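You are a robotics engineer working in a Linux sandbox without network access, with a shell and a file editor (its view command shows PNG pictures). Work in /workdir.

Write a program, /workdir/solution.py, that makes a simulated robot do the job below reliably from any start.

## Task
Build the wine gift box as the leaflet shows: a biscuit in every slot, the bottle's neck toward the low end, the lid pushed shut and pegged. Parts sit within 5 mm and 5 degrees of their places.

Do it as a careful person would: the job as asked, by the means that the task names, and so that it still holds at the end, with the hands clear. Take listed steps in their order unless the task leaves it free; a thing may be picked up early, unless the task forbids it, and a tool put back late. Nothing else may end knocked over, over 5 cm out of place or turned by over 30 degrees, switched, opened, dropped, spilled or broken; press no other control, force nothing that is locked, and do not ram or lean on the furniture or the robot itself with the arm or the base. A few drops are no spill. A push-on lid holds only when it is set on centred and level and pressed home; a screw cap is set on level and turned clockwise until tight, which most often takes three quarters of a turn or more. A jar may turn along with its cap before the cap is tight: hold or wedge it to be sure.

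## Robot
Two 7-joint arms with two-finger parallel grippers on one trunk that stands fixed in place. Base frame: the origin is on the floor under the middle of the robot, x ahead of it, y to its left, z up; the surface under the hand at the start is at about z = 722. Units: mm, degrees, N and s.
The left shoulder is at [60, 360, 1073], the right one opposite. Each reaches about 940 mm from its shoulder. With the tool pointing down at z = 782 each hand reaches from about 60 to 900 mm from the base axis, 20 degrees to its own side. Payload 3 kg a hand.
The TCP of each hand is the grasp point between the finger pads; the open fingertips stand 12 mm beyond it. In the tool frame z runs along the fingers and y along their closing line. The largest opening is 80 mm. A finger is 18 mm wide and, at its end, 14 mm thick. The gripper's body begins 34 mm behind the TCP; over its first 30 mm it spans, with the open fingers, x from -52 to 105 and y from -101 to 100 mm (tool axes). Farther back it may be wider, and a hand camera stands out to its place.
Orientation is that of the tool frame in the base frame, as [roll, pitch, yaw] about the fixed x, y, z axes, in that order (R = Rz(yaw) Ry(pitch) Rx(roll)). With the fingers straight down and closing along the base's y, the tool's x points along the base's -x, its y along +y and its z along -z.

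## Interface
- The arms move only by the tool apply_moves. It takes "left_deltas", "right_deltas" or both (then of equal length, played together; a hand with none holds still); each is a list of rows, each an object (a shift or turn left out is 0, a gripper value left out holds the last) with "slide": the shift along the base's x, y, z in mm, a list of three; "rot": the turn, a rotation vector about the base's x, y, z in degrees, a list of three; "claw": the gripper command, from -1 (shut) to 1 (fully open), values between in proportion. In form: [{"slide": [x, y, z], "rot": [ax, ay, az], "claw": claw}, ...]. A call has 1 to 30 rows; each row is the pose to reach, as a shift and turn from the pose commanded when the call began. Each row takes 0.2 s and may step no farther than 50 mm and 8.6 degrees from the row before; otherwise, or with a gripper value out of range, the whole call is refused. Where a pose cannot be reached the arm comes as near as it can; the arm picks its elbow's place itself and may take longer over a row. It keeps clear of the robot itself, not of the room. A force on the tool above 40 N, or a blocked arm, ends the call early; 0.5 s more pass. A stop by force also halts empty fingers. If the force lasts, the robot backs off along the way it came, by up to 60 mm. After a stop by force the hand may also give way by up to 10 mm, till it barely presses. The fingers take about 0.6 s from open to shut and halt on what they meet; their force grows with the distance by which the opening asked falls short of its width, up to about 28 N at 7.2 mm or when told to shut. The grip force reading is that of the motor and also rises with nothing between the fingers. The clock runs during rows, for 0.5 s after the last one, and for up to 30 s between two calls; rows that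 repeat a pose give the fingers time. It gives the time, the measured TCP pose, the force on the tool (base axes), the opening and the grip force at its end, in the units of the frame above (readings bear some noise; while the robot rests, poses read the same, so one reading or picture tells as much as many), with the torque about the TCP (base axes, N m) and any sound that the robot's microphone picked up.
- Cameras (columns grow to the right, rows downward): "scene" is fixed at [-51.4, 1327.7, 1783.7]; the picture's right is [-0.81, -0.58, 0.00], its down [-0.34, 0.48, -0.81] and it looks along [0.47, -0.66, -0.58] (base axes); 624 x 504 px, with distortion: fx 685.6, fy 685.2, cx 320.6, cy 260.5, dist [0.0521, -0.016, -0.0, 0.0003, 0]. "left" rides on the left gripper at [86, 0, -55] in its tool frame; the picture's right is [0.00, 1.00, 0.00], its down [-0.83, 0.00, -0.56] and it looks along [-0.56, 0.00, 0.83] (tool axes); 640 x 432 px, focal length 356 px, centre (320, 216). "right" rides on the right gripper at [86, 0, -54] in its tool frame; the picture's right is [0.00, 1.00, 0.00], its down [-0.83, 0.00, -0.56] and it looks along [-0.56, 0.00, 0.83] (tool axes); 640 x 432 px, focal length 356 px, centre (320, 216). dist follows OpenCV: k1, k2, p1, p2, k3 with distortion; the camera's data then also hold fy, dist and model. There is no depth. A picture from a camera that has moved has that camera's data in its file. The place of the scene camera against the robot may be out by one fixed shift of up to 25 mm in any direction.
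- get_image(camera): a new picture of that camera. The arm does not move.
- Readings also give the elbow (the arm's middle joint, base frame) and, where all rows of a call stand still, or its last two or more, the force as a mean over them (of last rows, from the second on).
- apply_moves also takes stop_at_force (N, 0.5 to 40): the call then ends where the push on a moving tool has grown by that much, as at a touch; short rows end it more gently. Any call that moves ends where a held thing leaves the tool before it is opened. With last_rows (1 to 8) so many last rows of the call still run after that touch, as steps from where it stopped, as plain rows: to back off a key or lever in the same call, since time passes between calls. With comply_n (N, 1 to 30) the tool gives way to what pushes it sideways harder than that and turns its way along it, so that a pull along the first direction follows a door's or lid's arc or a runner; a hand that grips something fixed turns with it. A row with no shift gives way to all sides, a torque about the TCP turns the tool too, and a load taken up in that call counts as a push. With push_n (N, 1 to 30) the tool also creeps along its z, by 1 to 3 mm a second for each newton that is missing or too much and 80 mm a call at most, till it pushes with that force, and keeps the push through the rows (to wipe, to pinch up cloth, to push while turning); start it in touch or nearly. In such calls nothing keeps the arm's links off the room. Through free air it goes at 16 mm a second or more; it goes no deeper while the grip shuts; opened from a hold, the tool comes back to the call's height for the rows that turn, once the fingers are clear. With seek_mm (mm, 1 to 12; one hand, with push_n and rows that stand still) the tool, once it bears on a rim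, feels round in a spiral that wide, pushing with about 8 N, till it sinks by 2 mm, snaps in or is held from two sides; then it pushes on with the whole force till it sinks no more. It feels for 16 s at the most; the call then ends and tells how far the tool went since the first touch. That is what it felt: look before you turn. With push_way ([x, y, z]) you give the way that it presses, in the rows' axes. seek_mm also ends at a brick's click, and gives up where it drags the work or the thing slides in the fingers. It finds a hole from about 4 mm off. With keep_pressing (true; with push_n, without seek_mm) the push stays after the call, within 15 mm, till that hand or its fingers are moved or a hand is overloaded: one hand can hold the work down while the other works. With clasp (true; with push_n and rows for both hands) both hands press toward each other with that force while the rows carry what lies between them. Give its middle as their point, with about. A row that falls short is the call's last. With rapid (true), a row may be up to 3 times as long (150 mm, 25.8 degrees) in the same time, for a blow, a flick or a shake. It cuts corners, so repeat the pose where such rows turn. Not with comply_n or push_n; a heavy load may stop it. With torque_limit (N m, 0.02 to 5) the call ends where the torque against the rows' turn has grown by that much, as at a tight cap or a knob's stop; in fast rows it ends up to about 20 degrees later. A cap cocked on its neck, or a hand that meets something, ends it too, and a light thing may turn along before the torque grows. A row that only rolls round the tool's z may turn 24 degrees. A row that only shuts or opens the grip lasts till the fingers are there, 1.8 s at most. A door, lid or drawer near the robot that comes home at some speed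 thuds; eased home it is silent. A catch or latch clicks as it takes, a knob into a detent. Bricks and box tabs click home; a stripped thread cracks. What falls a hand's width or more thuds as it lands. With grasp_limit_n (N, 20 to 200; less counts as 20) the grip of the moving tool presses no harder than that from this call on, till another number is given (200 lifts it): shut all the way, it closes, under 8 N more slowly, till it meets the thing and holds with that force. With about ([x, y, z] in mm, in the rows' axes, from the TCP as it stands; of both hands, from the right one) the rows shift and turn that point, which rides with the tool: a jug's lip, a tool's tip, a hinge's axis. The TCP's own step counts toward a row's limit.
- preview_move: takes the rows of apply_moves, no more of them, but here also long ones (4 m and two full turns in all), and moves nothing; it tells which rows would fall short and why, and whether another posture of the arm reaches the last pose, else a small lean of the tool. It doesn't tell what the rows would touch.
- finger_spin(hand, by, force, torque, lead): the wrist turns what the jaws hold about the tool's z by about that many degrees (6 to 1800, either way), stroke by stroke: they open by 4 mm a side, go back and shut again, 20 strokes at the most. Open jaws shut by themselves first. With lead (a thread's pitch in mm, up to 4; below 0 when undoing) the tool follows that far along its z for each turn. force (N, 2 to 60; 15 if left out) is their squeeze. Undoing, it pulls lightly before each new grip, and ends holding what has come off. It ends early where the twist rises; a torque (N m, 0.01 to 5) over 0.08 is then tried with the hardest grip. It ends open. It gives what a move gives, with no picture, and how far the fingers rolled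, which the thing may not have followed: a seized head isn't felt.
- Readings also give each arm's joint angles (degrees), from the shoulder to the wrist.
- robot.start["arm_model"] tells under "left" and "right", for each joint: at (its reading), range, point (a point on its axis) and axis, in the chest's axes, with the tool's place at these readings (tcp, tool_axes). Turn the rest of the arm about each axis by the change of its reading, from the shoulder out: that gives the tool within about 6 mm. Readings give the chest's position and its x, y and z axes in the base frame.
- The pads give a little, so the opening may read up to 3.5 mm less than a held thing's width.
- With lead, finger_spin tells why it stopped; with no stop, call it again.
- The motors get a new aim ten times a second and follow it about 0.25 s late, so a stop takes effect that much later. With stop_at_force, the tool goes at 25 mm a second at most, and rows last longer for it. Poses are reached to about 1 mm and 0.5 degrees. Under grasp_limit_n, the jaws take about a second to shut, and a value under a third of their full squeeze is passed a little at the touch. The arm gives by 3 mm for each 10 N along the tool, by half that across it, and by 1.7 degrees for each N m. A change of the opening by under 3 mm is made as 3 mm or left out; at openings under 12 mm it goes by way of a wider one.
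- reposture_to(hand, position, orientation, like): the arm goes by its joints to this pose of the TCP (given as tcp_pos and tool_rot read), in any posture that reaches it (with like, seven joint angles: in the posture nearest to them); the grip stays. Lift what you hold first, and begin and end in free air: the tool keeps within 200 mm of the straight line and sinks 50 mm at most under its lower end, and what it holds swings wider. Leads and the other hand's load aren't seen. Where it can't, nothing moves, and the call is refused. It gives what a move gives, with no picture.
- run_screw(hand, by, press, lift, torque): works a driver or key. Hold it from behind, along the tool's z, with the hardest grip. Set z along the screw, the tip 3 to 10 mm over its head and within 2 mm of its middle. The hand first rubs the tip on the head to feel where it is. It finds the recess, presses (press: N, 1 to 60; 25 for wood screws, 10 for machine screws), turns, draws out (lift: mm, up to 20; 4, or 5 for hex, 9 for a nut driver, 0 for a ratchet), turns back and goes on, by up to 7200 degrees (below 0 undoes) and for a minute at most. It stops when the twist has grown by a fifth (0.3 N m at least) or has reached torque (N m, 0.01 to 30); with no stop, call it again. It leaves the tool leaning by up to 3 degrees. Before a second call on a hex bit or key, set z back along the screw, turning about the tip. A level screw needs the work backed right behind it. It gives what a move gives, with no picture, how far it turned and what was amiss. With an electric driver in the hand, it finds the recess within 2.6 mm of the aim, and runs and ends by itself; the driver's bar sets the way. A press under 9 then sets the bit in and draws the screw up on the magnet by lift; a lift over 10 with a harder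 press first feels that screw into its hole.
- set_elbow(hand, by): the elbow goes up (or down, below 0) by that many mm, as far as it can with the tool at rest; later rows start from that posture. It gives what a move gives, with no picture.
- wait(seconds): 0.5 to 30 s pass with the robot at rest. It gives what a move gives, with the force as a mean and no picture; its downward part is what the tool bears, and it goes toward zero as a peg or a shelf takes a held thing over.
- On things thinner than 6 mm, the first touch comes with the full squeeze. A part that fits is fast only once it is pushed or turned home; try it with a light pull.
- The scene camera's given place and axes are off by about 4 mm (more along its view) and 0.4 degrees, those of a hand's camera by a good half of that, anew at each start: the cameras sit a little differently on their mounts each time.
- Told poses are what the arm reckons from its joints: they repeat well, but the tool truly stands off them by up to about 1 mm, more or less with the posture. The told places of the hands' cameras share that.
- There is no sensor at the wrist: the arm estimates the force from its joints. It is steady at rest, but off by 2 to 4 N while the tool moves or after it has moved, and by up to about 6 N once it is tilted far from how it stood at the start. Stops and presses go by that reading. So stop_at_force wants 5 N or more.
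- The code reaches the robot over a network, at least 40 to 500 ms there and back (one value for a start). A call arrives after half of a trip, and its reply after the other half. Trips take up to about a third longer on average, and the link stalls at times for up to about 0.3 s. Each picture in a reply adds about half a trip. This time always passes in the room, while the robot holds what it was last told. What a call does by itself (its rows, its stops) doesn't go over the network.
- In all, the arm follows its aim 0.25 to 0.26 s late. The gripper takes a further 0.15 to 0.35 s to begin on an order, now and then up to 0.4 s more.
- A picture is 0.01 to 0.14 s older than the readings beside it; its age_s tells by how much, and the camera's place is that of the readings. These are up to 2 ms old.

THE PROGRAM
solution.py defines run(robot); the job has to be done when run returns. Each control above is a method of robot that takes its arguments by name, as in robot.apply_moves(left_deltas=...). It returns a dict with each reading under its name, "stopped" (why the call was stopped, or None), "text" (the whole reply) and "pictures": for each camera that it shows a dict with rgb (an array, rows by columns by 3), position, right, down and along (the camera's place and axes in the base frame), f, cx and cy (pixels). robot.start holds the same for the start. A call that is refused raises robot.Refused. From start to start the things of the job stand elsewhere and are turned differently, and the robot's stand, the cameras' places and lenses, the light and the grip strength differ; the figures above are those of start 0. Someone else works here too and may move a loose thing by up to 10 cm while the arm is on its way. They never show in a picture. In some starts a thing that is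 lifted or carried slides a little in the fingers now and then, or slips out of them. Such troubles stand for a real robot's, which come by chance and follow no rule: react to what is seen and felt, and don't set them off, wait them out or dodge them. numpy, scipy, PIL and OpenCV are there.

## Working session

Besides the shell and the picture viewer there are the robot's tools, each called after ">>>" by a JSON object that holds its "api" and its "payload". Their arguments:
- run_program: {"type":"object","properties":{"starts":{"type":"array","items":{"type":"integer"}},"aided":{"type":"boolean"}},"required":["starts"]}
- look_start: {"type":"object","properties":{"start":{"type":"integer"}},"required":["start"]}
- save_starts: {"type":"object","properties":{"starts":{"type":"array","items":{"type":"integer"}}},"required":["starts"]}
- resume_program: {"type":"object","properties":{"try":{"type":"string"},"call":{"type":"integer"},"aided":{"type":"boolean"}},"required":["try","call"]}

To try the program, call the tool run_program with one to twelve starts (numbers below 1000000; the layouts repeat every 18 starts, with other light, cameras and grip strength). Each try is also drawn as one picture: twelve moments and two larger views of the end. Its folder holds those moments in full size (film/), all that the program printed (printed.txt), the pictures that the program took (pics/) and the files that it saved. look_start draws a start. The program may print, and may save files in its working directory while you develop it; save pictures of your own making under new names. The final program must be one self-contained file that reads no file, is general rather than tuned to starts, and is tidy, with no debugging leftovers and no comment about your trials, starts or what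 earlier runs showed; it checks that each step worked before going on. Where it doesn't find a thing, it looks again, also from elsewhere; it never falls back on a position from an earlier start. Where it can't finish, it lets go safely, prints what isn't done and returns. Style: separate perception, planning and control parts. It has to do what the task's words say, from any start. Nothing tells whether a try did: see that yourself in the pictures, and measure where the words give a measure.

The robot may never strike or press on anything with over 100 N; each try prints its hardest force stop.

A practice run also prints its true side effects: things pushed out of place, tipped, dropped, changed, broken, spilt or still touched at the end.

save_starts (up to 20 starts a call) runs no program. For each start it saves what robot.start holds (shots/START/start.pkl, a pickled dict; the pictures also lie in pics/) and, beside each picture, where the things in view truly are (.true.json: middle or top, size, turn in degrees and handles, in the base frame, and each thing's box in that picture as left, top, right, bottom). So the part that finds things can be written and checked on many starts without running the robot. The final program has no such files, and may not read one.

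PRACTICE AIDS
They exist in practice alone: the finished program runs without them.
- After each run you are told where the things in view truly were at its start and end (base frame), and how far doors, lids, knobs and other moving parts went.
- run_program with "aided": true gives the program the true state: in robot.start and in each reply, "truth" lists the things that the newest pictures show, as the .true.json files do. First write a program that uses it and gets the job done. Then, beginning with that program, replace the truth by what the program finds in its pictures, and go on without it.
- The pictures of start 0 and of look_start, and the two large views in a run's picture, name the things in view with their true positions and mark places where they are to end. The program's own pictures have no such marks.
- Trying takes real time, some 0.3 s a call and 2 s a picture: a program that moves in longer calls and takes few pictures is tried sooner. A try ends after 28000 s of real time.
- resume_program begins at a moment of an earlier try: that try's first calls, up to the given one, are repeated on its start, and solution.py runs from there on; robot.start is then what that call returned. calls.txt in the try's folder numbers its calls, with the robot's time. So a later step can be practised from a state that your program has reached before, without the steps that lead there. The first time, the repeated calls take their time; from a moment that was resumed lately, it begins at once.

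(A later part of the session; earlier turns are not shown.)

>>> {"api": "run_program", "payload": {"starts": [136,137,138,139,140,141,142,143,144,145,146,147]}}

```text
start 136: the program ran to its end; ended at 913 s after 514 calls; force stops 0; side effects: none; picture: runs/057_start136/film.png
truly, at the start (base frame, mm): beech biscuit middle [675.0, 305.0, 749.0], turned 0.0 degrees; beech biscuit middle [675.0, 271.0, 749.0], turned 0.0 degrees; beech biscuit middle [675.0, 237.0, 749.0], turned 0.0 degrees; beech biscuit middle [675.0, 203.0, 749.0], turned 0.0 degrees; beech biscuit middle [675.0, 169.0, 749.0], turned 0.0 degrees; beech biscuit middle [675.0, 135.0, 749.0], turned 0.0 degrees; trimmed box side middle [725.0, 384.0, 779.0], turned 0.0 degrees; trimmed box side middle [725.0, 439.0, 779.0], turned 0.0 degrees; tall box end middle [650.0, 498.0, 779.0], turned 0.0 degrees; low box end middle [800.0, 498.0, 771.0], turned 0.0 degrees; walnut body yoke middle [650.0, 555.0, 754.0], turned 0.0 degrees; walnut neck yoke middle [800.0, 555.0, 761.0], turned 0.0 degrees; small wine bottle middle [725.0, -25.0, 769.0], turned 0.0 degrees; thin pine lid middle [725.0, -145.0, 759.0], turned 0.0 degrees; red lid peg middle [575.0, 131.0, 750.0], turned -133.0 degrees; gift box parts board middle [725.0, 190.0, 743.0], turned -90.0 degrees
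truly, at the end (base frame, mm): trimmed box side middle [723.0, 189.0, 797.0], turned -90.0 degrees; trimmed box side middle [833.0, 191.0, 797.0], turned 90.0 degrees; tall box end middle [778.0, 326.0, 797.0], turned 0.0 degrees; low box end middle [779.0, 55.0, 789.0], turned 0.0 degrees; thin pine lid middle [777.0, 181.0, 838.0], turned -90.0 degrees; red lid peg middle [778.0, 54.0, 834.0], turned -133.0 degrees; gift box parts board middle [725.0, 190.0, 743.0], turned -90.0 degrees
The box is built.

start 137: the program ran to its end; ended at 908 s after 513 calls; force stops 0; side effects: none; picture: runs/057_start137/film.png
truly, at the start (base frame, mm): beech biscuit middle [675.0, 305.0, 749.0], turned 0.0 degrees; beech biscuit middle [675.0, 271.0, 749.0], turned 0.0 degrees; beech biscuit middle [675.0, 237.0, 749.0], turned 0.0 degrees; beech biscuit middle [675.0, 203.0, 749.0], turned 0.0 degrees; beech biscuit middle [675.0, 169.0, 749.0], turned 0.0 degrees; beech biscuit middle [675.0, 135.0, 749.0], turned 0.0 degrees; trimmed box side middle [725.0, 384.0, 779.0], turned 0.0 degrees; trimmed box side middle [725.0, 439.0, 779.0], turned 0.0 degrees; tall box end middle [650.0, 498.0, 779.0], turned 0.0 degrees; low box end middle [800.0, 498.0, 771.0], turned 0.0 degrees; walnut body yoke middle [650.0, 555.0, 754.0], turned 0.0 degrees; walnut neck yoke middle [800.0, 555.0, 761.0], turned 0.0 degrees; small wine bottle middle [725.0, -25.0, 769.0], turned 0.0 degrees; thin pine lid middle [725.0, -145.0, 759.0], turned 0.0 degrees; red lid peg middle [571.0, 189.0, 750.0], turned 152.0 degrees; plywood offcut middle [102.0, 850.0, 749.0], turned 3.0 degrees
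truly, at the end (base frame, mm): trimmed box side middle [725.0, 189.0, 797.0], turned -90.0 degrees; trimmed box side middle [835.0, 188.0, 797.0], turned 90.0 degrees; tall box end middle [780.0, 325.0, 797.0], turned 0.0 degrees; low box end middle [780.0, 54.0, 789.0], turned 0.0 degrees; thin pine lid middle [779.0, 181.0, 838.0], turned -90.0 degrees; red lid peg middle [780.0, 53.0, 834.0], turned 150.0 degrees; gift box parts board middle [725.0, 190.0, 743.0], turned -90.0 degrees
The box is built.

start 138: the program ran to its end; ended at 896 s after 516 calls; force stops 0; side effects: none; picture: runs/057_start138/film.png
truly, at the start (base frame, mm): beech biscuit middle [675.0, 305.0, 749.0], turned 0.0 degrees; beech biscuit middle [675.0, 271.0, 749.0], turned 0.0 degrees; beech biscuit middle [675.0, 237.0, 749.0], turned 0.0 degrees; beech biscuit middle [675.0, 203.0, 749.0], turned 0.0 degrees; beech biscuit middle [675.0, 169.0, 749.0], turned 0.0 degrees; beech biscuit middle [675.0, 135.0, 749.0], turned 0.0 degrees; trimmed box side middle [725.0, 384.0, 779.0], turned 0.0 degrees; trimmed box side middle [725.0, 439.0, 779.0], turned 0.0 degrees; tall box end middle [650.0, 498.0, 779.0], turned 0.0 degrees; low box end middle [800.0, 498.0, 771.0], turned 0.0 degrees; walnut body yoke middle [650.0, 555.0, 754.0], turned 0.0 degrees; walnut neck yoke middle [800.0, 555.0, 761.0], turned 0.0 degrees; small wine bottle middle [725.0, -25.0, 769.0], turned 0.0 degrees; thin pine lid middle [725.0, -145.0, 759.0], turned 0.0 degrees; red lid peg middle [595.0, 289.0, 750.0], turned -47.0 degrees
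truly, at the end (base frame, mm): trimmed box side middle [724.0, 190.0, 797.0], turned -90.0 degrees; trimmed box side middle [835.0, 190.0, 797.0], turned 90.0 degrees; tall box end middle [781.0, 325.0, 797.0], turned 0.0 degrees; low box end middle [779.0, 54.0, 789.0], turned 0.0 degrees; thin pine lid middle [779.0, 182.0, 838.0], turned -90.0 degrees; red lid peg middle [778.0, 54.0, 834.0], turned -51.0 degrees; gift box parts board middle [725.0, 190.0, 743.0], turned -90.0 degrees
The box is built.

start 139: the program ran to its end; ended at 1021 s after 519 calls; force stops 0; side effects: none; picture: runs/057_start139/film.png
truly, at the start (base frame, mm): beech biscuit middle [675.0, 305.0, 749.0], turned 0.0 degrees; beech biscuit middle [675.0, 271.0, 749.0], turned 0.0 degrees; beech biscuit middle [675.0, 237.0, 749.0], turned 0.0 degrees; beech biscuit middle [675.0, 203.0, 749.0], turned 0.0 degrees; beech biscuit middle [675.0, 169.0, 749.0], turned 0.0 degrees; beech biscuit middle [675.0, 135.0, 749.0], turned 0.0 degrees; trimmed box side middle [725.0, 384.0, 779.0], turned 0.0 degrees; trimmed box side middle [725.0, 439.0, 779.0], turned 0.0 degrees; tall box end middle [650.0, 498.0, 779.0], turned 0.0 degrees; low box end middle [800.0, 498.0, 771.0], turned 0.0 degrees; walnut body yoke middle [650.0, 555.0, 754.0], turned 0.0 degrees; walnut neck yoke middle [800.0, 555.0, 761.0], turned 0.0 degrees; small wine bottle middle [725.0, -25.0, 769.0], turned 0.0 degrees; thin pine lid middle [725.0, -145.0, 759.0], turned 0.0 degrees; red lid peg middle [610.0, 72.0, 750.0], turned -28.0 degrees; gift box parts board middle [725.0, 190.0, 743.0], turned -90.0 degrees
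truly, at the end (base frame, mm): trimmed box side middle [724.0, 189.0, 797.0], turned -90.0 degrees; trimmed box side middle [834.0, 190.0, 797.0], turned 90.0 degrees; tall box end middle [779.0, 326.0, 797.0], turned 0.0 degrees; low box end middle [780.0, 54.0, 789.0], turned 0.0 degrees; thin pine lid middle [779.0, 182.0, 838.0], turned -90.0 degrees; red lid peg middle [780.0, 54.0, 834.0], turned -28.0 degrees; gift box parts board middle [725.0, 190.0, 743.0], turned -90.0 degrees
The box is built.

start 140: the program ran to its end; ended at 1159 s after 558 calls; force stops 0; side effects: none; picture: runs/057_start140/film.png
truly, at the start (base frame, mm): beech biscuit middle [675.0, 305.0, 749.0], turned 0.0 degrees; beech biscuit middle [675.0, 271.0, 749.0], turned 0.0 degrees; beech biscuit middle [675.0, 237.0, 749.0], turned 0.0 degrees; beech biscuit middle [675.0, 203.0, 749.0], turned 0.0 degrees; beech biscuit middle [675.0, 169.0, 749.0], turned 0.0 degrees; beech biscuit middle [675.0, 135.0, 749.0], turned 0.0 degrees; trimmed box side middle [725.0, 384.0, 779.0], turned 0.0 degrees; trimmed box side middle [725.0, 439.0, 779.0], turned 0.0 degrees; tall box end middle [650.0, 498.0, 779.0], turned 0.0 degrees; low box end middle [800.0, 498.0, 771.0], turned 0.0 degrees; walnut body yoke middle [650.0, 555.0, 754.0], turned 0.0 degrees; walnut neck yoke middle [800.0, 555.0, 761.0], turned 0.0 degrees; small wine bottle middle [725.0, -25.0, 769.0], turned 0.0 degrees; thin pine lid middle [725.0, -145.0, 759.0], turned 0.0 degrees; red lid peg middle [596.0, 241.0, 750.0], turned 77.0 degrees; gift box parts board middle [725.0, 190.0, 743.0], turned -90.0 degrees
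truly, at the end (base frame, mm): trimmed box side middle [724.0, 189.0, 797.0], turned -90.0 degrees; trimmed box side middle [834.0, 189.0, 797.0], turned 90.0 degrees; tall box end middle [779.0, 325.0, 797.0], turned 0.0 degrees; low box end middle [779.0, 54.0, 789.0], turned 0.0 degrees; thin pine lid middle [779.0, 183.0, 838.0], turned -90.0 degrees; red lid peg middle [779.0, 55.0, 834.0], turned 77.0 degrees; gift box parts board middle [725.0, 190.0, 743.0], turned -90.0 degrees
The box is built.

start 141: the program ran to its end; ended at 970 s after 541 calls; force stops 0; side effects: none; picture: runs/057_start141/film.png
truly, at the start (base frame, mm): beech biscuit middle [675.0, 305.0, 749.0], turned 0.0 degrees; beech biscuit middle [675.0, 271.0, 749.0], turned 0.0 degrees; beech biscuit middle [675.0, 237.0, 749.0], turned 0.0 degrees; beech biscuit middle [675.0, 203.0, 749.0], turned 0.0 degrees; beech biscuit middle [675.0, 169.0, 749.0], turned 0.0 degrees; beech biscuit middle [675.0, 135.0, 749.0], turned 0.0 degrees; trimmed box side middle [725.0, 384.0, 779.0], turned 0.0 degrees; trimmed box side middle [725.0, 439.0, 779.0], turned 0.0 degrees; tall box end middle [650.0, 498.0, 779.0], turned 0.0 degrees; low box end middle [800.0, 498.0, 771.0], turned 0.0 degrees; walnut body yoke middle [650.0, 555.0, 754.0], turned 0.0 degrees; walnut neck yoke middle [800.0, 555.0, 761.0], turned 0.0 degrees; small wine bottle middle [725.0, -25.0, 769.0], turned 0.0 degrees; thin pine lid middle [725.0, -145.0, 759.0], turned 0.0 degrees; red lid peg middle [619.0, 262.0, 750.0], turned 11.0 degrees
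truly, at the end (base frame, mm): trimmed box side middle [722.0, 189.0, 797.0], turned -89.0 degrees; trimmed box side middle [832.0, 192.0, 797.0], turned 91.0 degrees; tall box end middle [775.0, 325.0, 797.0], turned 1.0 degrees; low box end middle [779.0, 54.0, 789.0], turned 1.0 degrees; thin pine lid middle [776.0, 182.0, 838.0], turned -89.0 degrees; red lid peg middle [779.0, 54.0, 834.0], turned 13.0 degrees; gift box parts board middle [725.0, 190.0, 743.0], turned -90.0 degrees
Trying again: the neck yoke slipped out of the fingers.
The box is built.

start 142: the program ran to its end; ended at 1068 s after 529 calls; force stops 0; side effects: none; picture: runs/057_start142/film.png
truly, at the start (base frame, mm): beech biscuit middle [675.0, 305.0, 749.0], turned 0.0 degrees; beech biscuit middle [675.0, 271.0, 749.0], turned 0.0 degrees; beech biscuit middle [675.0, 237.0, 749.0], turned 0.0 degrees; beech biscuit middle [675.0, 203.0, 749.0], turned 0.0 degrees; beech biscuit middle [675.0, 169.0, 749.0], turned 0.0 degrees; beech biscuit middle [675.0, 135.0, 749.0], turned 0.0 degrees; trimmed box side middle [725.0, 384.0, 779.0], turned 0.0 degrees; trimmed box side middle [725.0, 439.0, 779.0], turned 0.0 degrees; tall box end middle [650.0, 498.0, 779.0], turned 0.0 degrees; low box end middle [800.0, 498.0, 771.0], turned 0.0 degrees; walnut body yoke middle [650.0, 555.0, 754.0], turned 0.0 degrees; walnut neck yoke middle [800.0, 555.0, 761.0], turned 0.0 degrees; small wine bottle middle [725.0, -25.0, 769.0], turned 0.0 degrees; thin pine lid middle [725.0, -145.0, 759.0], turned 0.0 degrees; red lid peg middle [591.0, 281.0, 750.0], turned -87.0 degrees
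truly, at the end (base frame, mm): trimmed box side middle [723.0, 189.0, 797.0], turned -90.0 degrees; trimmed box side middle [833.0, 188.0, 797.0], turned 90.0 degrees; tall box end middle [779.0, 325.0, 797.0], turned 0.0 degrees; low box end middle [778.0, 54.0, 789.0], turned 0.0 degrees; thin pine lid middle [778.0, 182.0, 838.0], turned -90.0 degrees; red lid peg middle [778.0, 54.0, 834.0], turned -84.0 degrees; gift box parts board middle [725.0, 190.0, 743.0], turned -90.0 degrees
Trying again: the biscuit 4 slipped out of the fingers.
The box is built.

start 143: the program ran to its end; ended at 883 s after 514 calls; force stops 0; side effects: none; picture: runs/057_start143/film.png
truly, at the start (base frame, mm): beech biscuit middle [675.0, 305.0, 749.0], turned 0.0 degrees; beech biscuit middle [675.0, 271.0, 749.0], turned 0.0 degrees; beech biscuit middle [675.0, 237.0, 749.0], turned 0.0 degrees; beech biscuit middle [675.0, 203.0, 749.0], turned 0.0 degrees; beech biscuit middle [675.0, 169.0, 749.0], turned 0.0 degrees; beech biscuit middle [675.0, 135.0, 749.0], turned 0.0 degrees; trimmed box side middle [725.0, 384.0, 779.0], turned 0.0 degrees; trimmed box side middle [725.0, 439.0, 779.0], turned 0.0 degrees; tall box end middle [650.0, 498.0, 779.0], turned 0.0 degrees; low box end middle [800.0, 498.0, 771.0], turned 0.0 degrees; walnut body yoke middle [650.0, 555.0, 754.0], turned 0.0 degrees; walnut neck yoke middle [800.0, 555.0, 761.0], turned 0.0 degrees; small wine bottle middle [725.0, -25.0, 769.0], turned 0.0 degrees; thin pine lid middle [725.0, -145.0, 759.0], turned 0.0 degrees; red lid peg middle [681.0, 347.0, 750.0], turned 170.0 degrees; gift box parts board middle [725.0, 190.0, 743.0], turned -90.0 degrees
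truly, at the end (base frame, mm): trimmed box side middle [724.0, 190.0, 797.0], turned -90.0 degrees; trimmed box side middle [835.0, 190.0, 797.0], turned 90.0 degrees; tall box end middle [780.0, 326.0, 797.0], turned 0.0 degrees; low box end middle [779.0, 55.0, 789.0], turned 0.0 degrees; thin pine lid middle [779.0, 182.0, 838.0], turned -90.0 degrees; red lid peg middle [779.0, 54.0, 834.0], turned 170.0 degrees; gift box parts board middle [725.0, 190.0, 743.0], turned -90.0 degrees
The box is built.

start 144: the program ran to its end; ended at 1061 s after 564 calls; force stops 0; side effects: none; picture: runs/057_start144/film.png
truly, at the start (base frame, mm): beech biscuit middle [675.0, 305.0, 749.0], turned 0.0 degrees; beech biscuit middle [675.0, 271.0, 749.0], turned 0.0 degrees; beech biscuit middle [675.0, 237.0, 749.0], turned 0.0 degrees; beech biscuit middle [675.0, 203.0, 749.0], turned 0.0 degrees; beech biscuit middle [675.0, 169.0, 749.0], turned 0.0 degrees; beech biscuit middle [675.0, 135.0, 749.0], turned 0.0 degrees; trimmed box side middle [725.0, 384.0, 779.0], turned 0.0 degrees; trimmed box side middle [725.0, 439.0, 779.0], turned 0.0 degrees; tall box end middle [650.0, 498.0, 779.0], turned 0.0 degrees; low box end middle [800.0, 498.0, 771.0], turned 0.0 degrees; walnut body yoke middle [650.0, 555.0, 754.0], turned 0.0 degrees; walnut neck yoke middle [800.0, 555.0, 761.0], turned 0.0 degrees; small wine bottle middle [725.0, -25.0, 769.0], turned 0.0 degrees; thin pine lid middle [725.0, -145.0, 759.0], turned 0.0 degrees; red lid peg middle [673.0, 56.0, 750.0], turned 46.0 degrees; gift box parts board middle [725.0, 190.0, 743.0], turned -90.0 degrees
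truly, at the end (base frame, mm): trimmed box side middle [722.0, 187.0, 797.0], turned -90.0 degrees; trimmed box side middle [833.0, 189.0, 797.0], turned 90.0 degrees; tall box end middle [777.0, 325.0, 797.0], turned 0.0 degrees; low box end middle [779.0, 54.0, 789.0], turned 0.0 degrees; thin pine lid middle [777.0, 182.0, 838.0], turned -90.0 degrees; red lid peg middle [779.0, 55.0, 834.0], turned 47.0 degrees; gift box parts board middle [725.0, 190.0, 743.0], turned -90.0 degrees
Trying again: the biscuit 4 slipped out of the fingers.
The box is built.

start 145: the program ran to its end; ended at 981 s after 550 calls; force stops 0; side effects: none; picture: runs/057_start145/film.png
truly, at the start (base frame, mm): beech biscuit middle [675.0, 305.0, 749.0], turned 0.0 degrees; beech biscuit middle [675.0, 271.0, 749.0], turned 0.0 degrees; beech biscuit middle [675.0, 237.0, 749.0], turned 0.0 degrees; beech biscuit middle [675.0, 203.0, 749.0], turned 0.0 degrees; beech biscuit middle [675.0, 169.0, 749.0], turned 0.0 degrees; beech biscuit middle [675.0, 135.0, 749.0], turned 0.0 degrees; trimmed box side middle [725.0, 384.0, 779.0], turned 0.0 degrees; trimmed box side middle [725.0, 439.0, 779.0], turned 0.0 degrees; tall box end middle [650.0, 498.0, 779.0], turned 0.0 degrees; low box end middle [800.0, 498.0, 771.0], turned 0.0 degrees; walnut body yoke middle [650.0, 555.0, 754.0], turned 0.0 degrees; walnut neck yoke middle [800.0, 555.0, 761.0], turned 0.0 degrees; small wine bottle middle [725.0, -25.0, 769.0], turned 0.0 degrees; thin pine lid middle [725.0, -145.0, 759.0], turned 0.0 degrees; red lid peg middle [569.0, 295.0, 750.0], turned 144.0 degrees; plywood offcut middle [102.0, 850.0, 749.0], turned 3.0 degrees
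truly, at the end (base frame, mm): trimmed box side middle [723.0, 190.0, 797.0], turned -90.0 degrees; trimmed box side middle [833.0, 190.0, 797.0], turned 90.0 degrees; tall box end middle [779.0, 325.0, 797.0], turned 0.0 degrees; low box end middle [778.0, 54.0, 789.0], turned 0.0 degrees; thin pine lid middle [778.0, 182.0, 838.0], turned -90.0 degrees; red lid peg middle [778.0, 54.0, 834.0], turned 145.0 degrees; gift box parts board middle [725.0, 190.0, 743.0], turned -90.0 degrees
Trying again: the near side slipped out of the fingers.
Trying again: the near side slipped out of the fingers.
The box is built.

start 146: the program ran to its end; ended at 977 s after 544 calls; force stops 0; side effects: none; picture: runs/057_start146/film.png
truly, at the start (base frame, mm): beech biscuit middle [675.0, 305.0, 749.0], turned 0.0 degrees; beech biscuit middle [675.0, 271.0, 749.0], turned 0.0 degrees; beech biscuit middle [675.0, 237.0, 749.0], turned 0.0 degrees; beech biscuit middle [675.0, 203.0, 749.0], turned 0.0 degrees; beech biscuit middle [675.0, 169.0, 749.0], turned 0.0 degrees; beech biscuit middle [675.0, 135.0, 749.0], turned 0.0 degrees; trimmed box side middle [725.0, 384.0, 779.0], turned 0.0 degrees; trimmed box side middle [725.0, 439.0, 779.0], turned 0.0 degrees; tall box end middle [650.0, 498.0, 779.0], turned 0.0 degrees; low box end middle [800.0, 498.0, 771.0], turned 0.0 degrees; walnut body yoke middle [650.0, 555.0, 754.0], turned 0.0 degrees; walnut neck yoke middle [800.0, 555.0, 761.0], turned 0.0 degrees; small wine bottle middle [725.0, -25.0, 769.0], turned 0.0 degrees; thin pine lid middle [725.0, -145.0, 759.0], turned 0.0 degrees; red lid peg middle [883.0, 151.0, 750.0], turned 0.0 degrees; plywood offcut middle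 [102.0, 850.0, 749.0], turned 3.0 degrees
truly, at the end (base frame, mm): trimmed box side middle [722.0, 189.0, 797.0], turned -90.0 degrees; trimmed box side middle [832.0, 190.0, 797.0], turned 90.0 degrees; tall box end middle [777.0, 325.0, 797.0], turned 0.0 degrees; low box end middle [778.0, 54.0, 789.0], turned 0.0 degrees; thin pine lid middle [777.0, 183.0, 838.0], turned -90.0 degrees; red lid peg middle [778.0, 54.0, 834.0], turned -146.0 degrees; gift box parts board middle [725.0, 190.0, 743.0], turned -90.0 degrees
The box is built.

start 147: the program ran to its end; ended at 1084 s after 516 calls; force stops 0; side effects: none; picture: runs/057_start147/film.png
truly, at the start (base frame, mm): beech biscuit middle [675.0, 305.0, 749.0], turned 0.0 degrees; beech biscuit middle [675.0, 271.0, 749.0], turned 0.0 degrees; beech biscuit middle [675.0, 237.0, 749.0], turned 0.0 degrees; beech biscuit middle [675.0, 203.0, 749.0], turned 0.0 degrees; beech biscuit middle [675.0, 169.0, 749.0], turned 0.0 degrees; beech biscuit middle [675.0, 135.0, 749.0], turned 0.0 degrees; trimmed box side middle [725.0, 384.0, 779.0], turned 0.0 degrees; trimmed box side middle [725.0, 439.0, 779.0], turned 0.0 degrees; tall box end middle [650.0, 498.0, 779.0], turned 0.0 degrees; low box end middle [800.0, 498.0, 771.0], turned 0.0 degrees; walnut body yoke middle [650.0, 555.0, 754.0], turned 0.0 degrees; walnut neck yoke middle [800.0, 555.0, 761.0], turned 0.0 degrees; small wine bottle middle [725.0, -25.0, 769.0], turned 0.0 degrees; thin pine lid middle [725.0, -145.0, 759.0], turned 0.0 degrees; red lid peg middle [566.0, 148.0, 750.0], turned -95.0 degrees; gift box parts board middle [725.0, 190.0, 743.0], turned -90.0 degrees
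truly, at the end (base frame, mm): trimmed box side middle [724.0, 189.0, 797.0], turned -90.0 degrees; trimmed box side middle [834.0, 191.0, 797.0], turned 90.0 degrees; tall box end middle [779.0, 325.0, 797.0], turned 0.0 degrees; low box end middle [780.0, 54.0, 789.0], turned 0.0 degrees; thin pine lid middle [779.0, 182.0, 838.0], turned -90.0 degrees; red lid peg middle [780.0, 54.0, 834.0], turned -96.0 degrees; gift box parts board middle [725.0, 190.0, 743.0], turned -90.0 degrees
The box is built.
```

```bash
cd /workdir
ls runs/057_start145 runs/057_start145/film; ls runs/057_start145/pics | wc -l; cat runs/057_start145/printed.txt; cat dev/mm2.py
```

```text
runs/057_start145:
calls.txt
film
film.png
pics
printed.txt
solution.py

runs/057_start145/film:
00_0s.png
01_49s.png
02_87s.png
03_135s.png
04_171s.png
05_238s.png
06_297s.png
07_431s.png
08_539s.png
09_742s.png
10_873s.png
11_981s.png
322
Trying again: the near side slipped out of the fingers.
Trying again: the near side slipped out of the fingers.
The box is built.
"""mm2.py RUN:idx ... -> /tmp/m.png (3 columns, 0.75 scale)"""
import sys,pickle,cv2,numpy as np
ims=[];C={}
for a in sys.argv[1:]:
    r,i=a.split(':')
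    if r not in C: C[r]=pickle.load(open(f'/workdir/runs/{r}/shots.pkl','rb'))
    im=cv2.resize(C[r][int(i)]['picture']['rgb'],None,fx=.75,fy=.75,interpolation=cv2.INTER_AREA); cv2.putText(im,a,(4,14),0,.5,(0,255,0)); ims.append(im)
while len(ims)%3: ims.append(ims[0]*0)
cv2.imwrite('/tmp/m.png',np.vstack([np.hstack(ims[i:i+3]) for i in range(0,len(ims),3)])[...,::-1])
```

View /workdir/runs/057_start145/film.png

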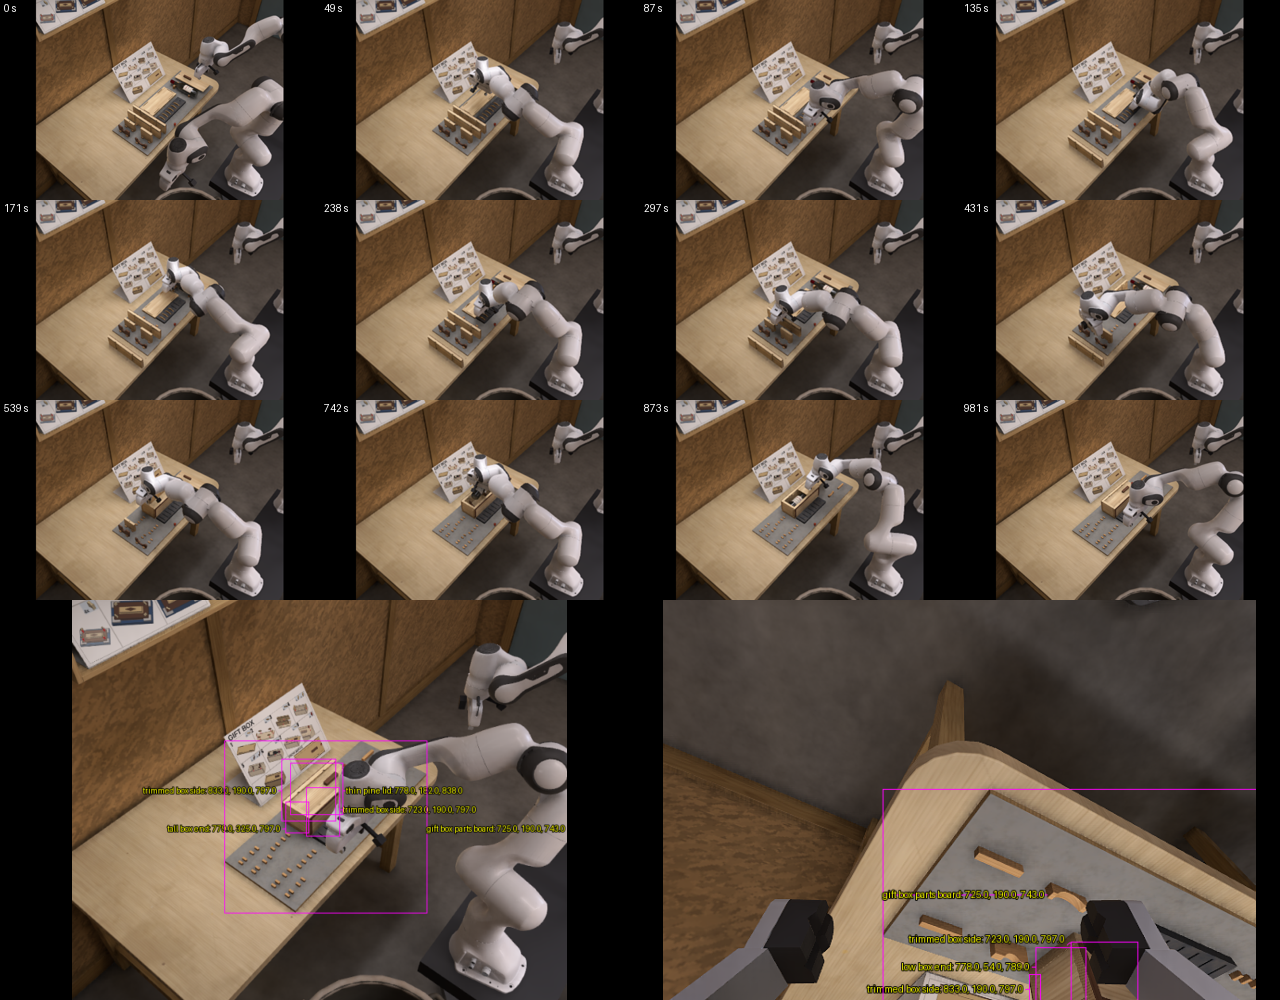

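```bash
cd /workdir && ls runs/057_start136/pics | grep png | tr '\n' ' '; echo; sed -n 1,5p runs/057_start136/calls.txt | cut -c1-200; cat runs/057_start136/pics/$(ls runs/057_start136/pics | grep json | tail -1) | head -c 800; echo; grep -n "def run" -A70 solution.py | head -120
```

```text
000_left.png 000_right.png 000_scene.png 004_left.png 006_left.png 010_left.png 013_left.png 017_left.png 021_left.png 024_left.png 028_left.png 032_left.png 035_left.png 039_left.png 042_left.png 046_left.png 050_left.png 056_right.png 061_left.png 075_left.png 078_left.png 086_left.png 089_left.png 098_left.png 101_left.png 108_left.png 111_left.png 120_left.png 123_left.png 130_left.png 133_left.png 141_left.png 144_left.png 151_left.png 154_left.png 162_left.png 166_left.png 172_left.png 176_left.png 183_left.png 187_left.png 193_left.png 196_left.png 204_left.png 207_left.png 214_left.png 217_left.png 226_left.png 229_left.png 230_right.png 231_left.png 235_left.png 236_right.png 239_left.png 240_right.png 244_left.png 245_right.png 250_left.png 259_left.png 262_left.png 263_right.png 264_left.png 267_left.png 268_right.png 272_left.png 273_right.png 277_left.png 278_right.png 282_left.png 291_left.png 294_left.png 295_right.png 299_left.png 300_right.png 303_left.png 304_right.png 307_left.png 308_right.png 311_left.png 312_right.png 317_left.png 318_right.png 322_left.png 331_left.png 334_left.png 335_right.png 338_left.png 339_right.png 342_left.png 343_right.png 347_left.png 348_right.png 351_left.png 352_right.png 356_left.png 357_right.png 361_left.png 370_left.png 373_left.png 374_right.png 377_left.png 378_right.png 381_left.png 382_right.png 386_left.png 387_right.png 391_left.png 392_right.png 396_left.png 397_right.png 402_left.png 410_left.png 413_left.png 414_right.png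 417_left.png 418_right.png 422_left.png 423_right.png 426_left.png 427_right.png 431_left.png 432_right.png 436_left.png 437_right.png 442_left.png 452_left.png 453_right.png 456_left.png 457_right.png 460_left.png 461_right.png 466_left.png 467_right.png 472_right.png 482_left.png 484_left.png 487_left.png 489_left.png 508_left.png 510_left.png 523_left.png 525_left.png 528_left.png 537_left.png 540_left.png 541_right.png 544_left.png 545_right.png 548_left.png 549_right.png 553_left.png 554_right.png 558_left.png 561_left.png 564_left.png 
1 3.0 s apply_moves
2 5.4 s apply_moves
3 5.5 s get_image
4 9.4 s apply_moves
5 9.5 s get_image
{"position": [714.4, 314.0, 1080.0], "right": [0.8968, 0.4424, 0.0025], "down": [0.3593, -0.7317, 0.5792], "along": [0.2581, -0.5186, -0.8152], "f": 356.5, "cx": 320.0, "cy": 216.0, "age_s": 0.05}
1544:    def run(self):
1545-        """Returns whether the part is seen in its place afterwards."""
1546-        if self.where.gates:
1547-            self.approach()
1548-            for gate in self.where.gates:
1549-                self.pass_gate(gate)
1550-            self.let_go()
1551-        else:
1552-            self.set_down()
1553-        seen = self.see_result()
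1554-        for _ in range(2):
1555-            if seen and self.part in self.kit.yokes and self.kit.heights(self.part, self.where).max() > 4:
1556-                self.press_down()
1557-                seen = self.see_result()
1558-        self.arms.retire(self.arms.right)
1559-        return seen and self.smooth and self.kit.in_place(self.part, self.where)
1560-
1561-    def tool_at(self, rise, dodge=(0, 0)):
1562-        dodged = pose(*dodge, yaw=self.where.swing * dodge[0])
1563-        return self.kit.target(self.part, self.where, rise) @ dodged @ inv(self.hand.hold)
1564-
1565-    def lowest(self):
1566-        """The height over its place down to which the hand can take the part."""
1567-        points = place(self.tool_at(0), hand_shape(self.part.letting_go).hull())
1568-        return max(self.where.release, 1 - headroom(points, self.kit.bodies(self.part), -1.5))
1569-
1570-    def set_down(self):
1571-        """Lowers the part by feel onto a surface."""
1572-        self.arms.travel(self.hand, self.tool_at(self.part.clearance))
1573-        self.hand.touch(self.tool_at(-3), 20, 8)
1574-        self.let_go()
1575-
1576-    def let_go(self):
1577-        self.hand.open(self.part.letting_go)
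1578-        self.part.frame = self.kit.target(self.part, self.where)
1579-        if self.part.fallen:
1580-            self.hand.move(self.hand.tool @ pose(z=-22), speed=40)
1581-        self.hand.rise(50 + self.where.release)
1582-
1583-    @property
1584-    def blind(self):
1585-        """Whether the held part hides its place from the hand's own camera."""
1586-        return self.hand.load is self.kit.bottle
1587-
1588-    def approach(self):
1589-        """Brings the part over its place, which is looked for anew if it has been moved."""
1590-        arms, base = self.arms, self.where.base
1591-        for _ in range(3):
1592-            arms.travel(self.hand, self.tool_at(self.where.gates[0] + self.part.clearance))
1593-            if self.blind or arms.recognise(base, arms.look(self.hand)):
1594-                self.anchor = base.frame
1595-                if self.where.watched:
1596-                    self.post_watch()
1597-                if self.part in self.kit.sides:
1598-                    self.sight_along()
1599-                if not self.blind or self.sight is not None:
1600-                    return
1601-            arms.find(base)
1602-        raise Mishap(f"the place of the {self.part.name} is not seen")
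1603-
1604-    def post_watch(self):
1605-        """Points the right camera at the face of the part."""
1606-        target = self.kit.target(self.part, self.where, self.where.gates[0] / 2 + 10)[:3, 3]
1607-        across = heading(self.hand.tool @ DOWN)
1608-        bearing = min((wrapped(across + turn) for turn in (-90, 90)), key=lambda angle: abs(angle - 55))
1609-        bearing += np.clip(55 - bearing, -12, 55)
1610-        self.watched = any(self.arms.face(self.arms.right, target, bearing + turn, 24, distance)
1611-                           for distance in (290, 340) for turn in (0, -15))
1612-        self.watch()
1613-
1614-    def sight_along(self):
--
1748:    def run(self):
1749-        """Returns whether the lid is seen in its grooves afterwards."""
1750-        arms, hand, lid = self.arms, self.hand, self.kit.lid
1751-        arms.travel(hand, self.lid_at(-20) @ inv(hand.hold))
1752-        for _ in range(4):
1753-            self.aim()
1754-            arms.brace(-1)
1755-            fed = any(self.enter(dodge) for dodge in DODGES[:9]) and self.slide(LID_STARTED) < 18
1756-            if not fed:
1757-                self.slide(-8)
1758-            arms.unbrace()
1759-            if fed:
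1760-                arms.retire(arms.left)
1761-                hand.open(lid.opening)
1762-                hand.rise(50)
1763-                arms.retire(hand)
1764-                arms.see_lid()
1765-                return self.kit.in_place(lid, self.where)
1766-        self.slide(-30)
1767-        raise Mishap("the lid does not go into its grooves")
1768-
1769-    def aim(self):
1770-        hand = self.hand
1771-        for _ in range(3):
1772-            self.arms.see_lid()
1773-            hand.hold = inv(hand.actual) @ self.kit.lid.frame
1774-            goal = self.lid_at(-8) @ inv(hand.hold)
1775-            miss = difference(hand.tool, goal)
1776-            hand.move(goal, speed=20, turn=5, rest=2)
1777-            if norm(miss) < 2.5:
1778-                break
1779-
1780-    def enter(self, dodge):
1781-        """One try at the mouth of the grooves; the lid is drawn back if it meets anything."""
1782-        hand, front = self.hand, -LID_HALF_LENGTH * X
1783-        outward = self.kit.bottom.frame[:3, 0]
1784-        hand.steer(place(hand.hold, front), place(self.lid_at(-2, dodge), front))
1785-        outside = hand.tool
1786-        if hand.touch(moved(outside, -14 * outward), 10, 8) < 3:
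1787-            return True
1788-        hand.move(moved(outside, 3 * outward), speed=30, rest=2)
1789-        return False
1790-
1791-    def slide(self, depth):
1792-        """Slides the lid bit by bit, giving way to the grooves each time; returns how far it stays from this depth."""
1793-        hand, lid = self.hand, self.kit.lid
1794-        for _ in range(8):
1795-            rest = offset(lid.frame, self.lid_at(depth))[0]
```

```bash
cd /workdir && cat > dev/chk.py <<'EOF'
import sys,os,cv2,numpy as np
run=sys.argv[1]; names=sys.argv[2:]
ims=[]
for n in names:
    im=cv2.imread(f'runs/{run}/pics/{n}.png'); im=cv2.resize(im,(480,324),interpolation=cv2.INTER_AREA); cv2.putText(im,n,(4,14),0,.5,(0,255,0)); ims.append(im)
while len(ims)%3: ims.append(ims[0]*0)
cv2.imwrite('/tmp/m.png',np.vstack([np.hstack(ims[i:i+3]) for i in range(0,len(ims),3)]))
EOF
python3 dev/chk.py 057_start136 207_left 214_left 217_left 229_left 442_left 452_left 466_left 467_right 472_right 482_left 561_left 564_left
```

```text
(no output)
```

View /tmp/m.png

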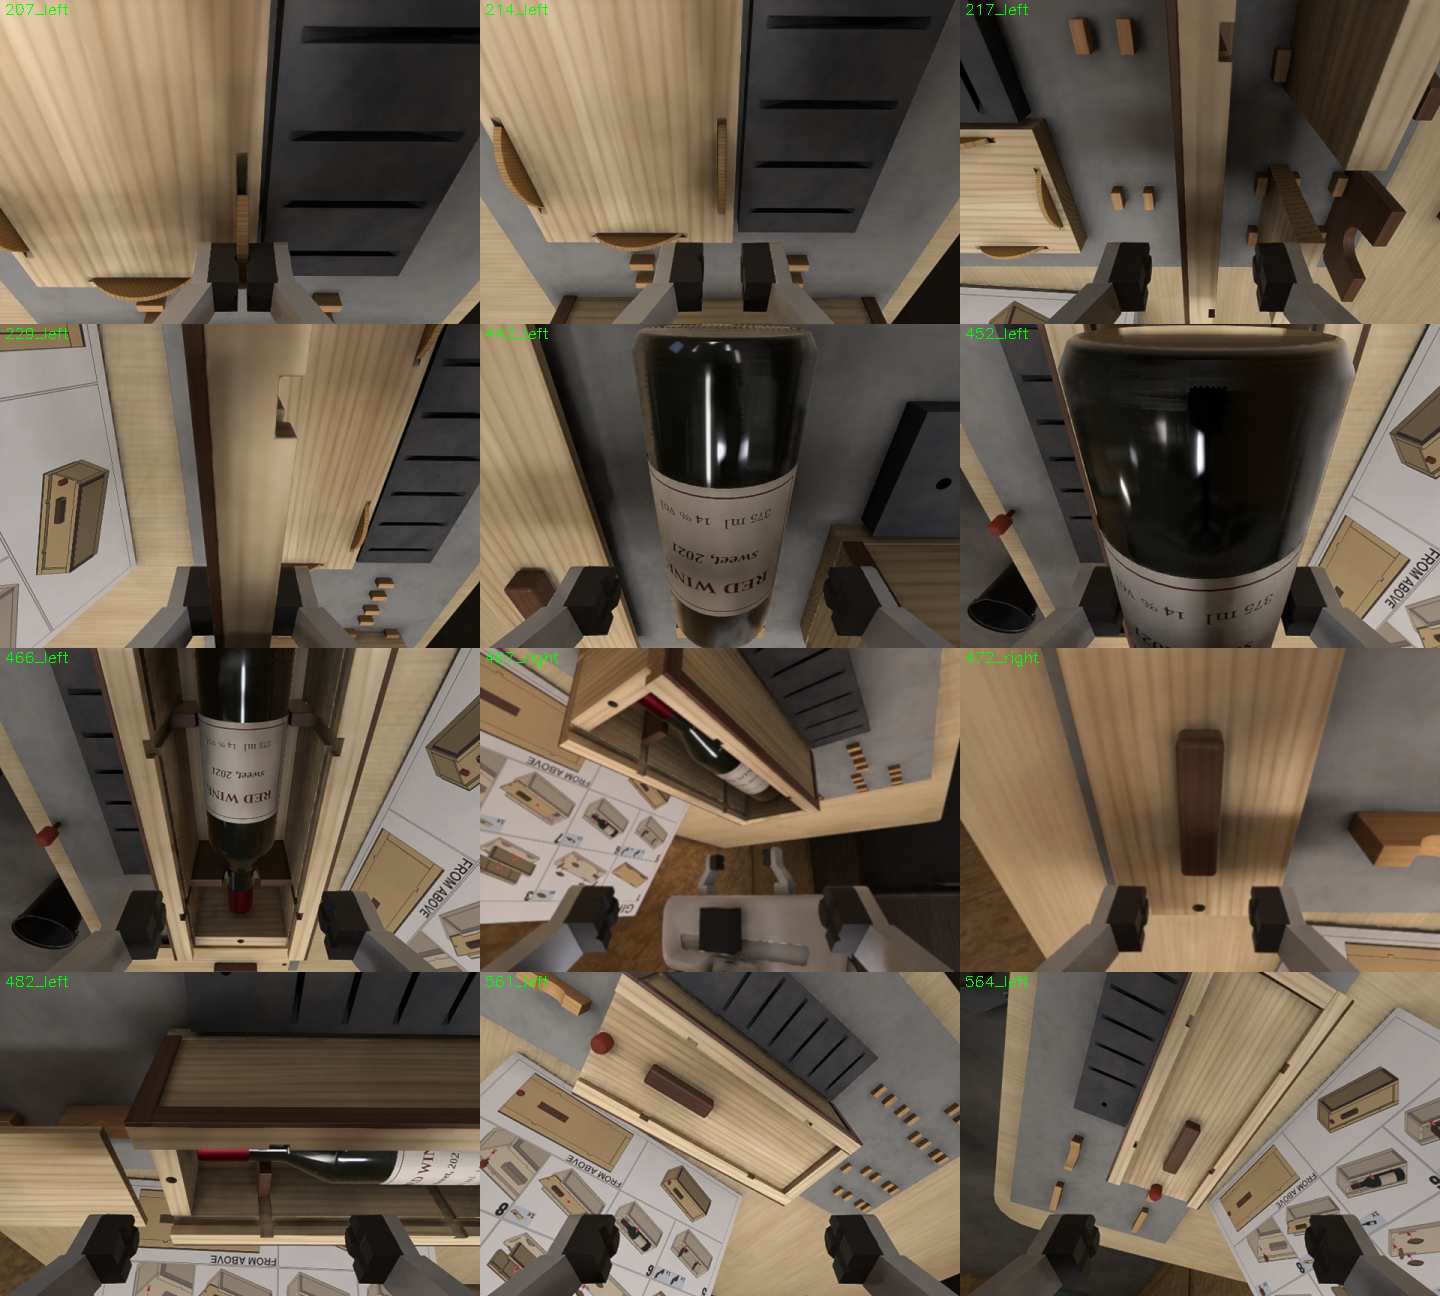

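```bash
cd /workdir && cat > dev/chk2.py <<'EOF'
import sys,os,cv2,numpy as np,glob,json
tag=sys.argv[1]
A=[];B=[]
for d in sorted(glob.glob(f'runs/{tag}_start*')):
    ns=sorted(n[:-4] for n in os.listdir(d+'/pics') if n.endswith('.png'))
    ns=[n for n in ns if not n.startswith('000')]
    k=[i for i in range(2,len(ns)) if ns[i].endswith('right') and ns[i-1].endswith('right') and ns[i-2].endswith('left')]
    k=[i for i in k if int(ns[i][:3])>400][0]
    for L,n in ((A,ns[k-2]),(B,ns[-2])):
        im=cv2.imread(f'{d}/pics/{n}.png'); im=cv2.resize(im,(400,270),interpolation=cv2.INTER_AREA); cv2.putText(im,d[-3:]+' '+n,(4,14),0,.5,(0,255,0)); L.append(im)
for L,f in ((A,'/tmp/a.png'),(B,'/tmp/b.png')):
    while len(L)%4: L.append(L[0]*0)
    cv2.imwrite(f,np.vstack([np.hstack(L[i:i+4]) for i in range(0,len(L),4)]))
EOF
python3 dev/chk2.py 057
```

```text
(no output)
```

View /tmp/a.png

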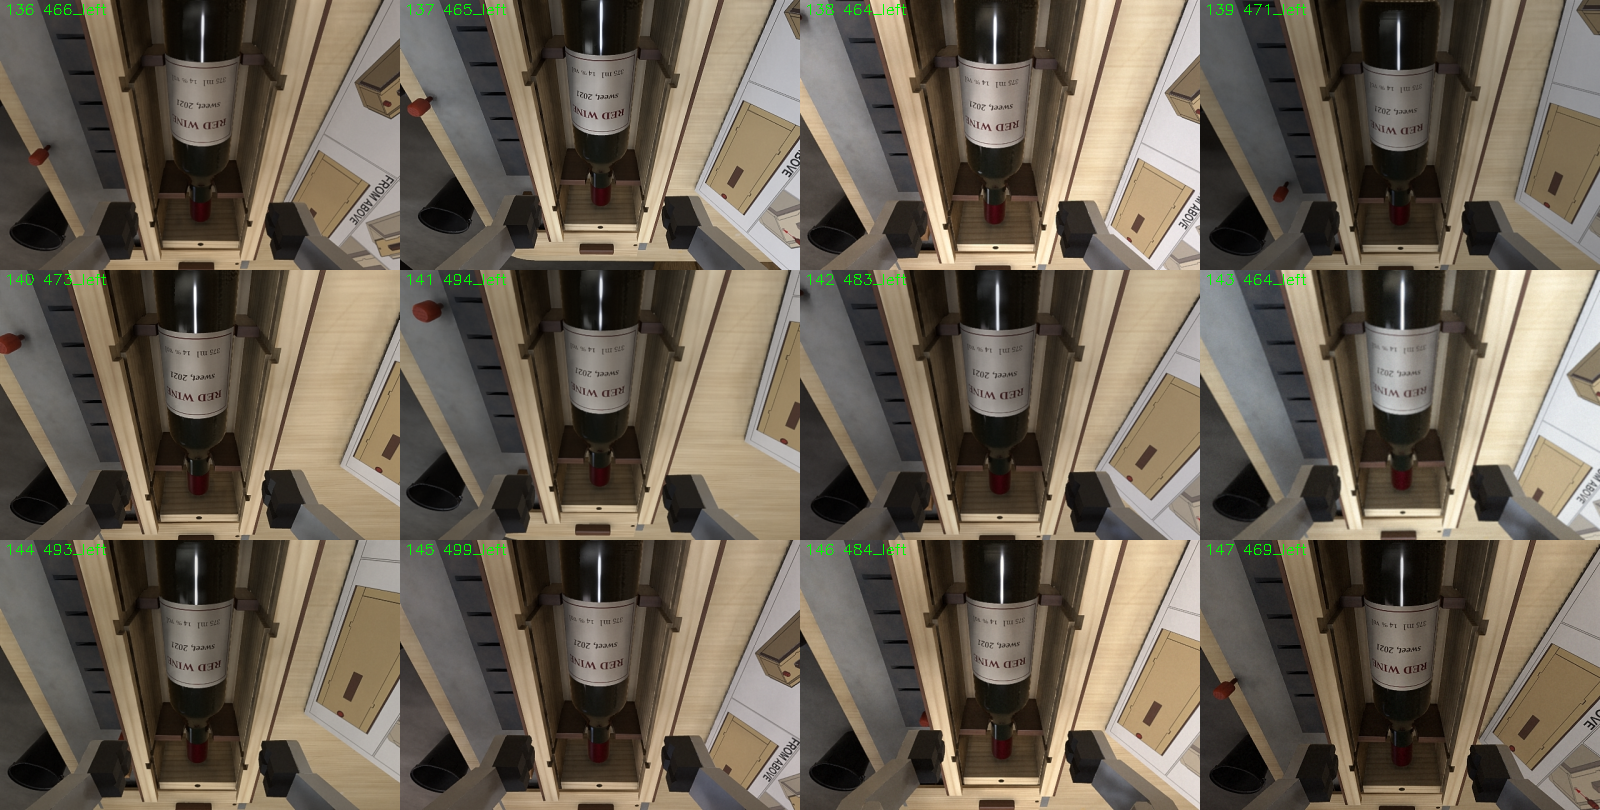

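View /tmp/b.png

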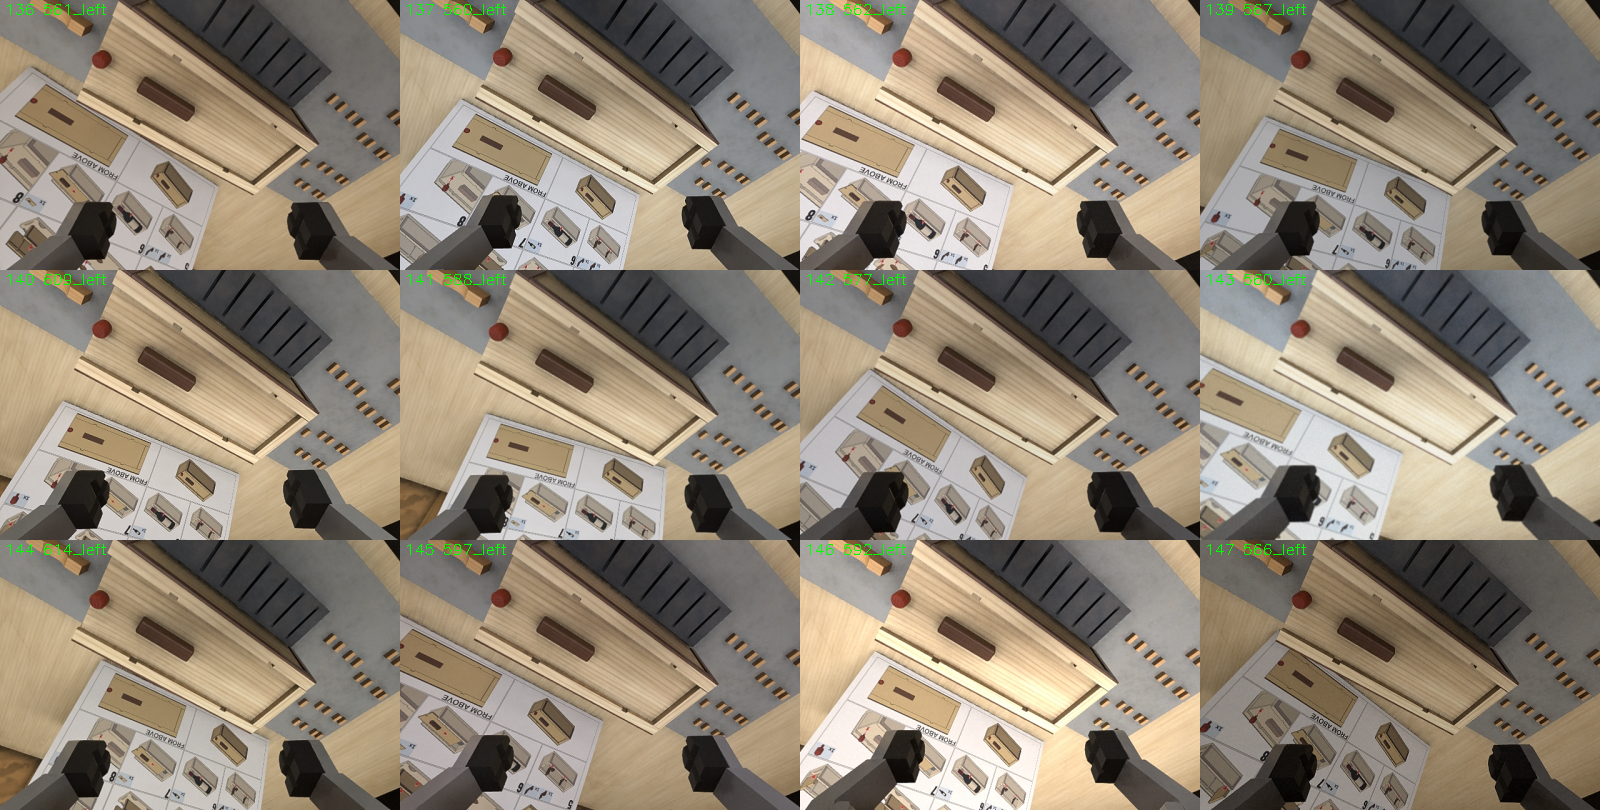

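```bash
cd /workdir && cat > dev/chk3.py <<'EOF'
"""pictures of the bottom taken just after a biscuit was let go (camera over the bottom, between 1st and side step)"""
import sys,os,cv2,numpy as np,json
ims=[]
for run in sys.argv[1:]:
    d=f'runs/{run}/pics'
    ns=sorted(n[:-4] for n in os.listdir(d) if n.endswith('.png'))
    first=[n for n in ns if n.endswith('right') and int(n[:3])>150][0]
    for n in [n for n in ns if 105<int(n[:3])<int(first[:3])]:
        im=cv2.imread(f'{d}/{n}.png'); im=cv2.resize(im,(240,162),interpolation=cv2.INTER_AREA); cv2.putText(im,run[-3:]+' '+n[:3],(4,14),0,.5,(0,255,0)); ims.append(im)
while len(ims)%8: ims.append(ims[0]*0)
cv2.imwrite('/tmp/m.png',np.vstack([np.hstack(ims[i:i+8]) for i in range(0,len(ims),8)]))
EOF
python3 dev/chk3.py 057_start142 057_start144
```

```text
(no output)
```

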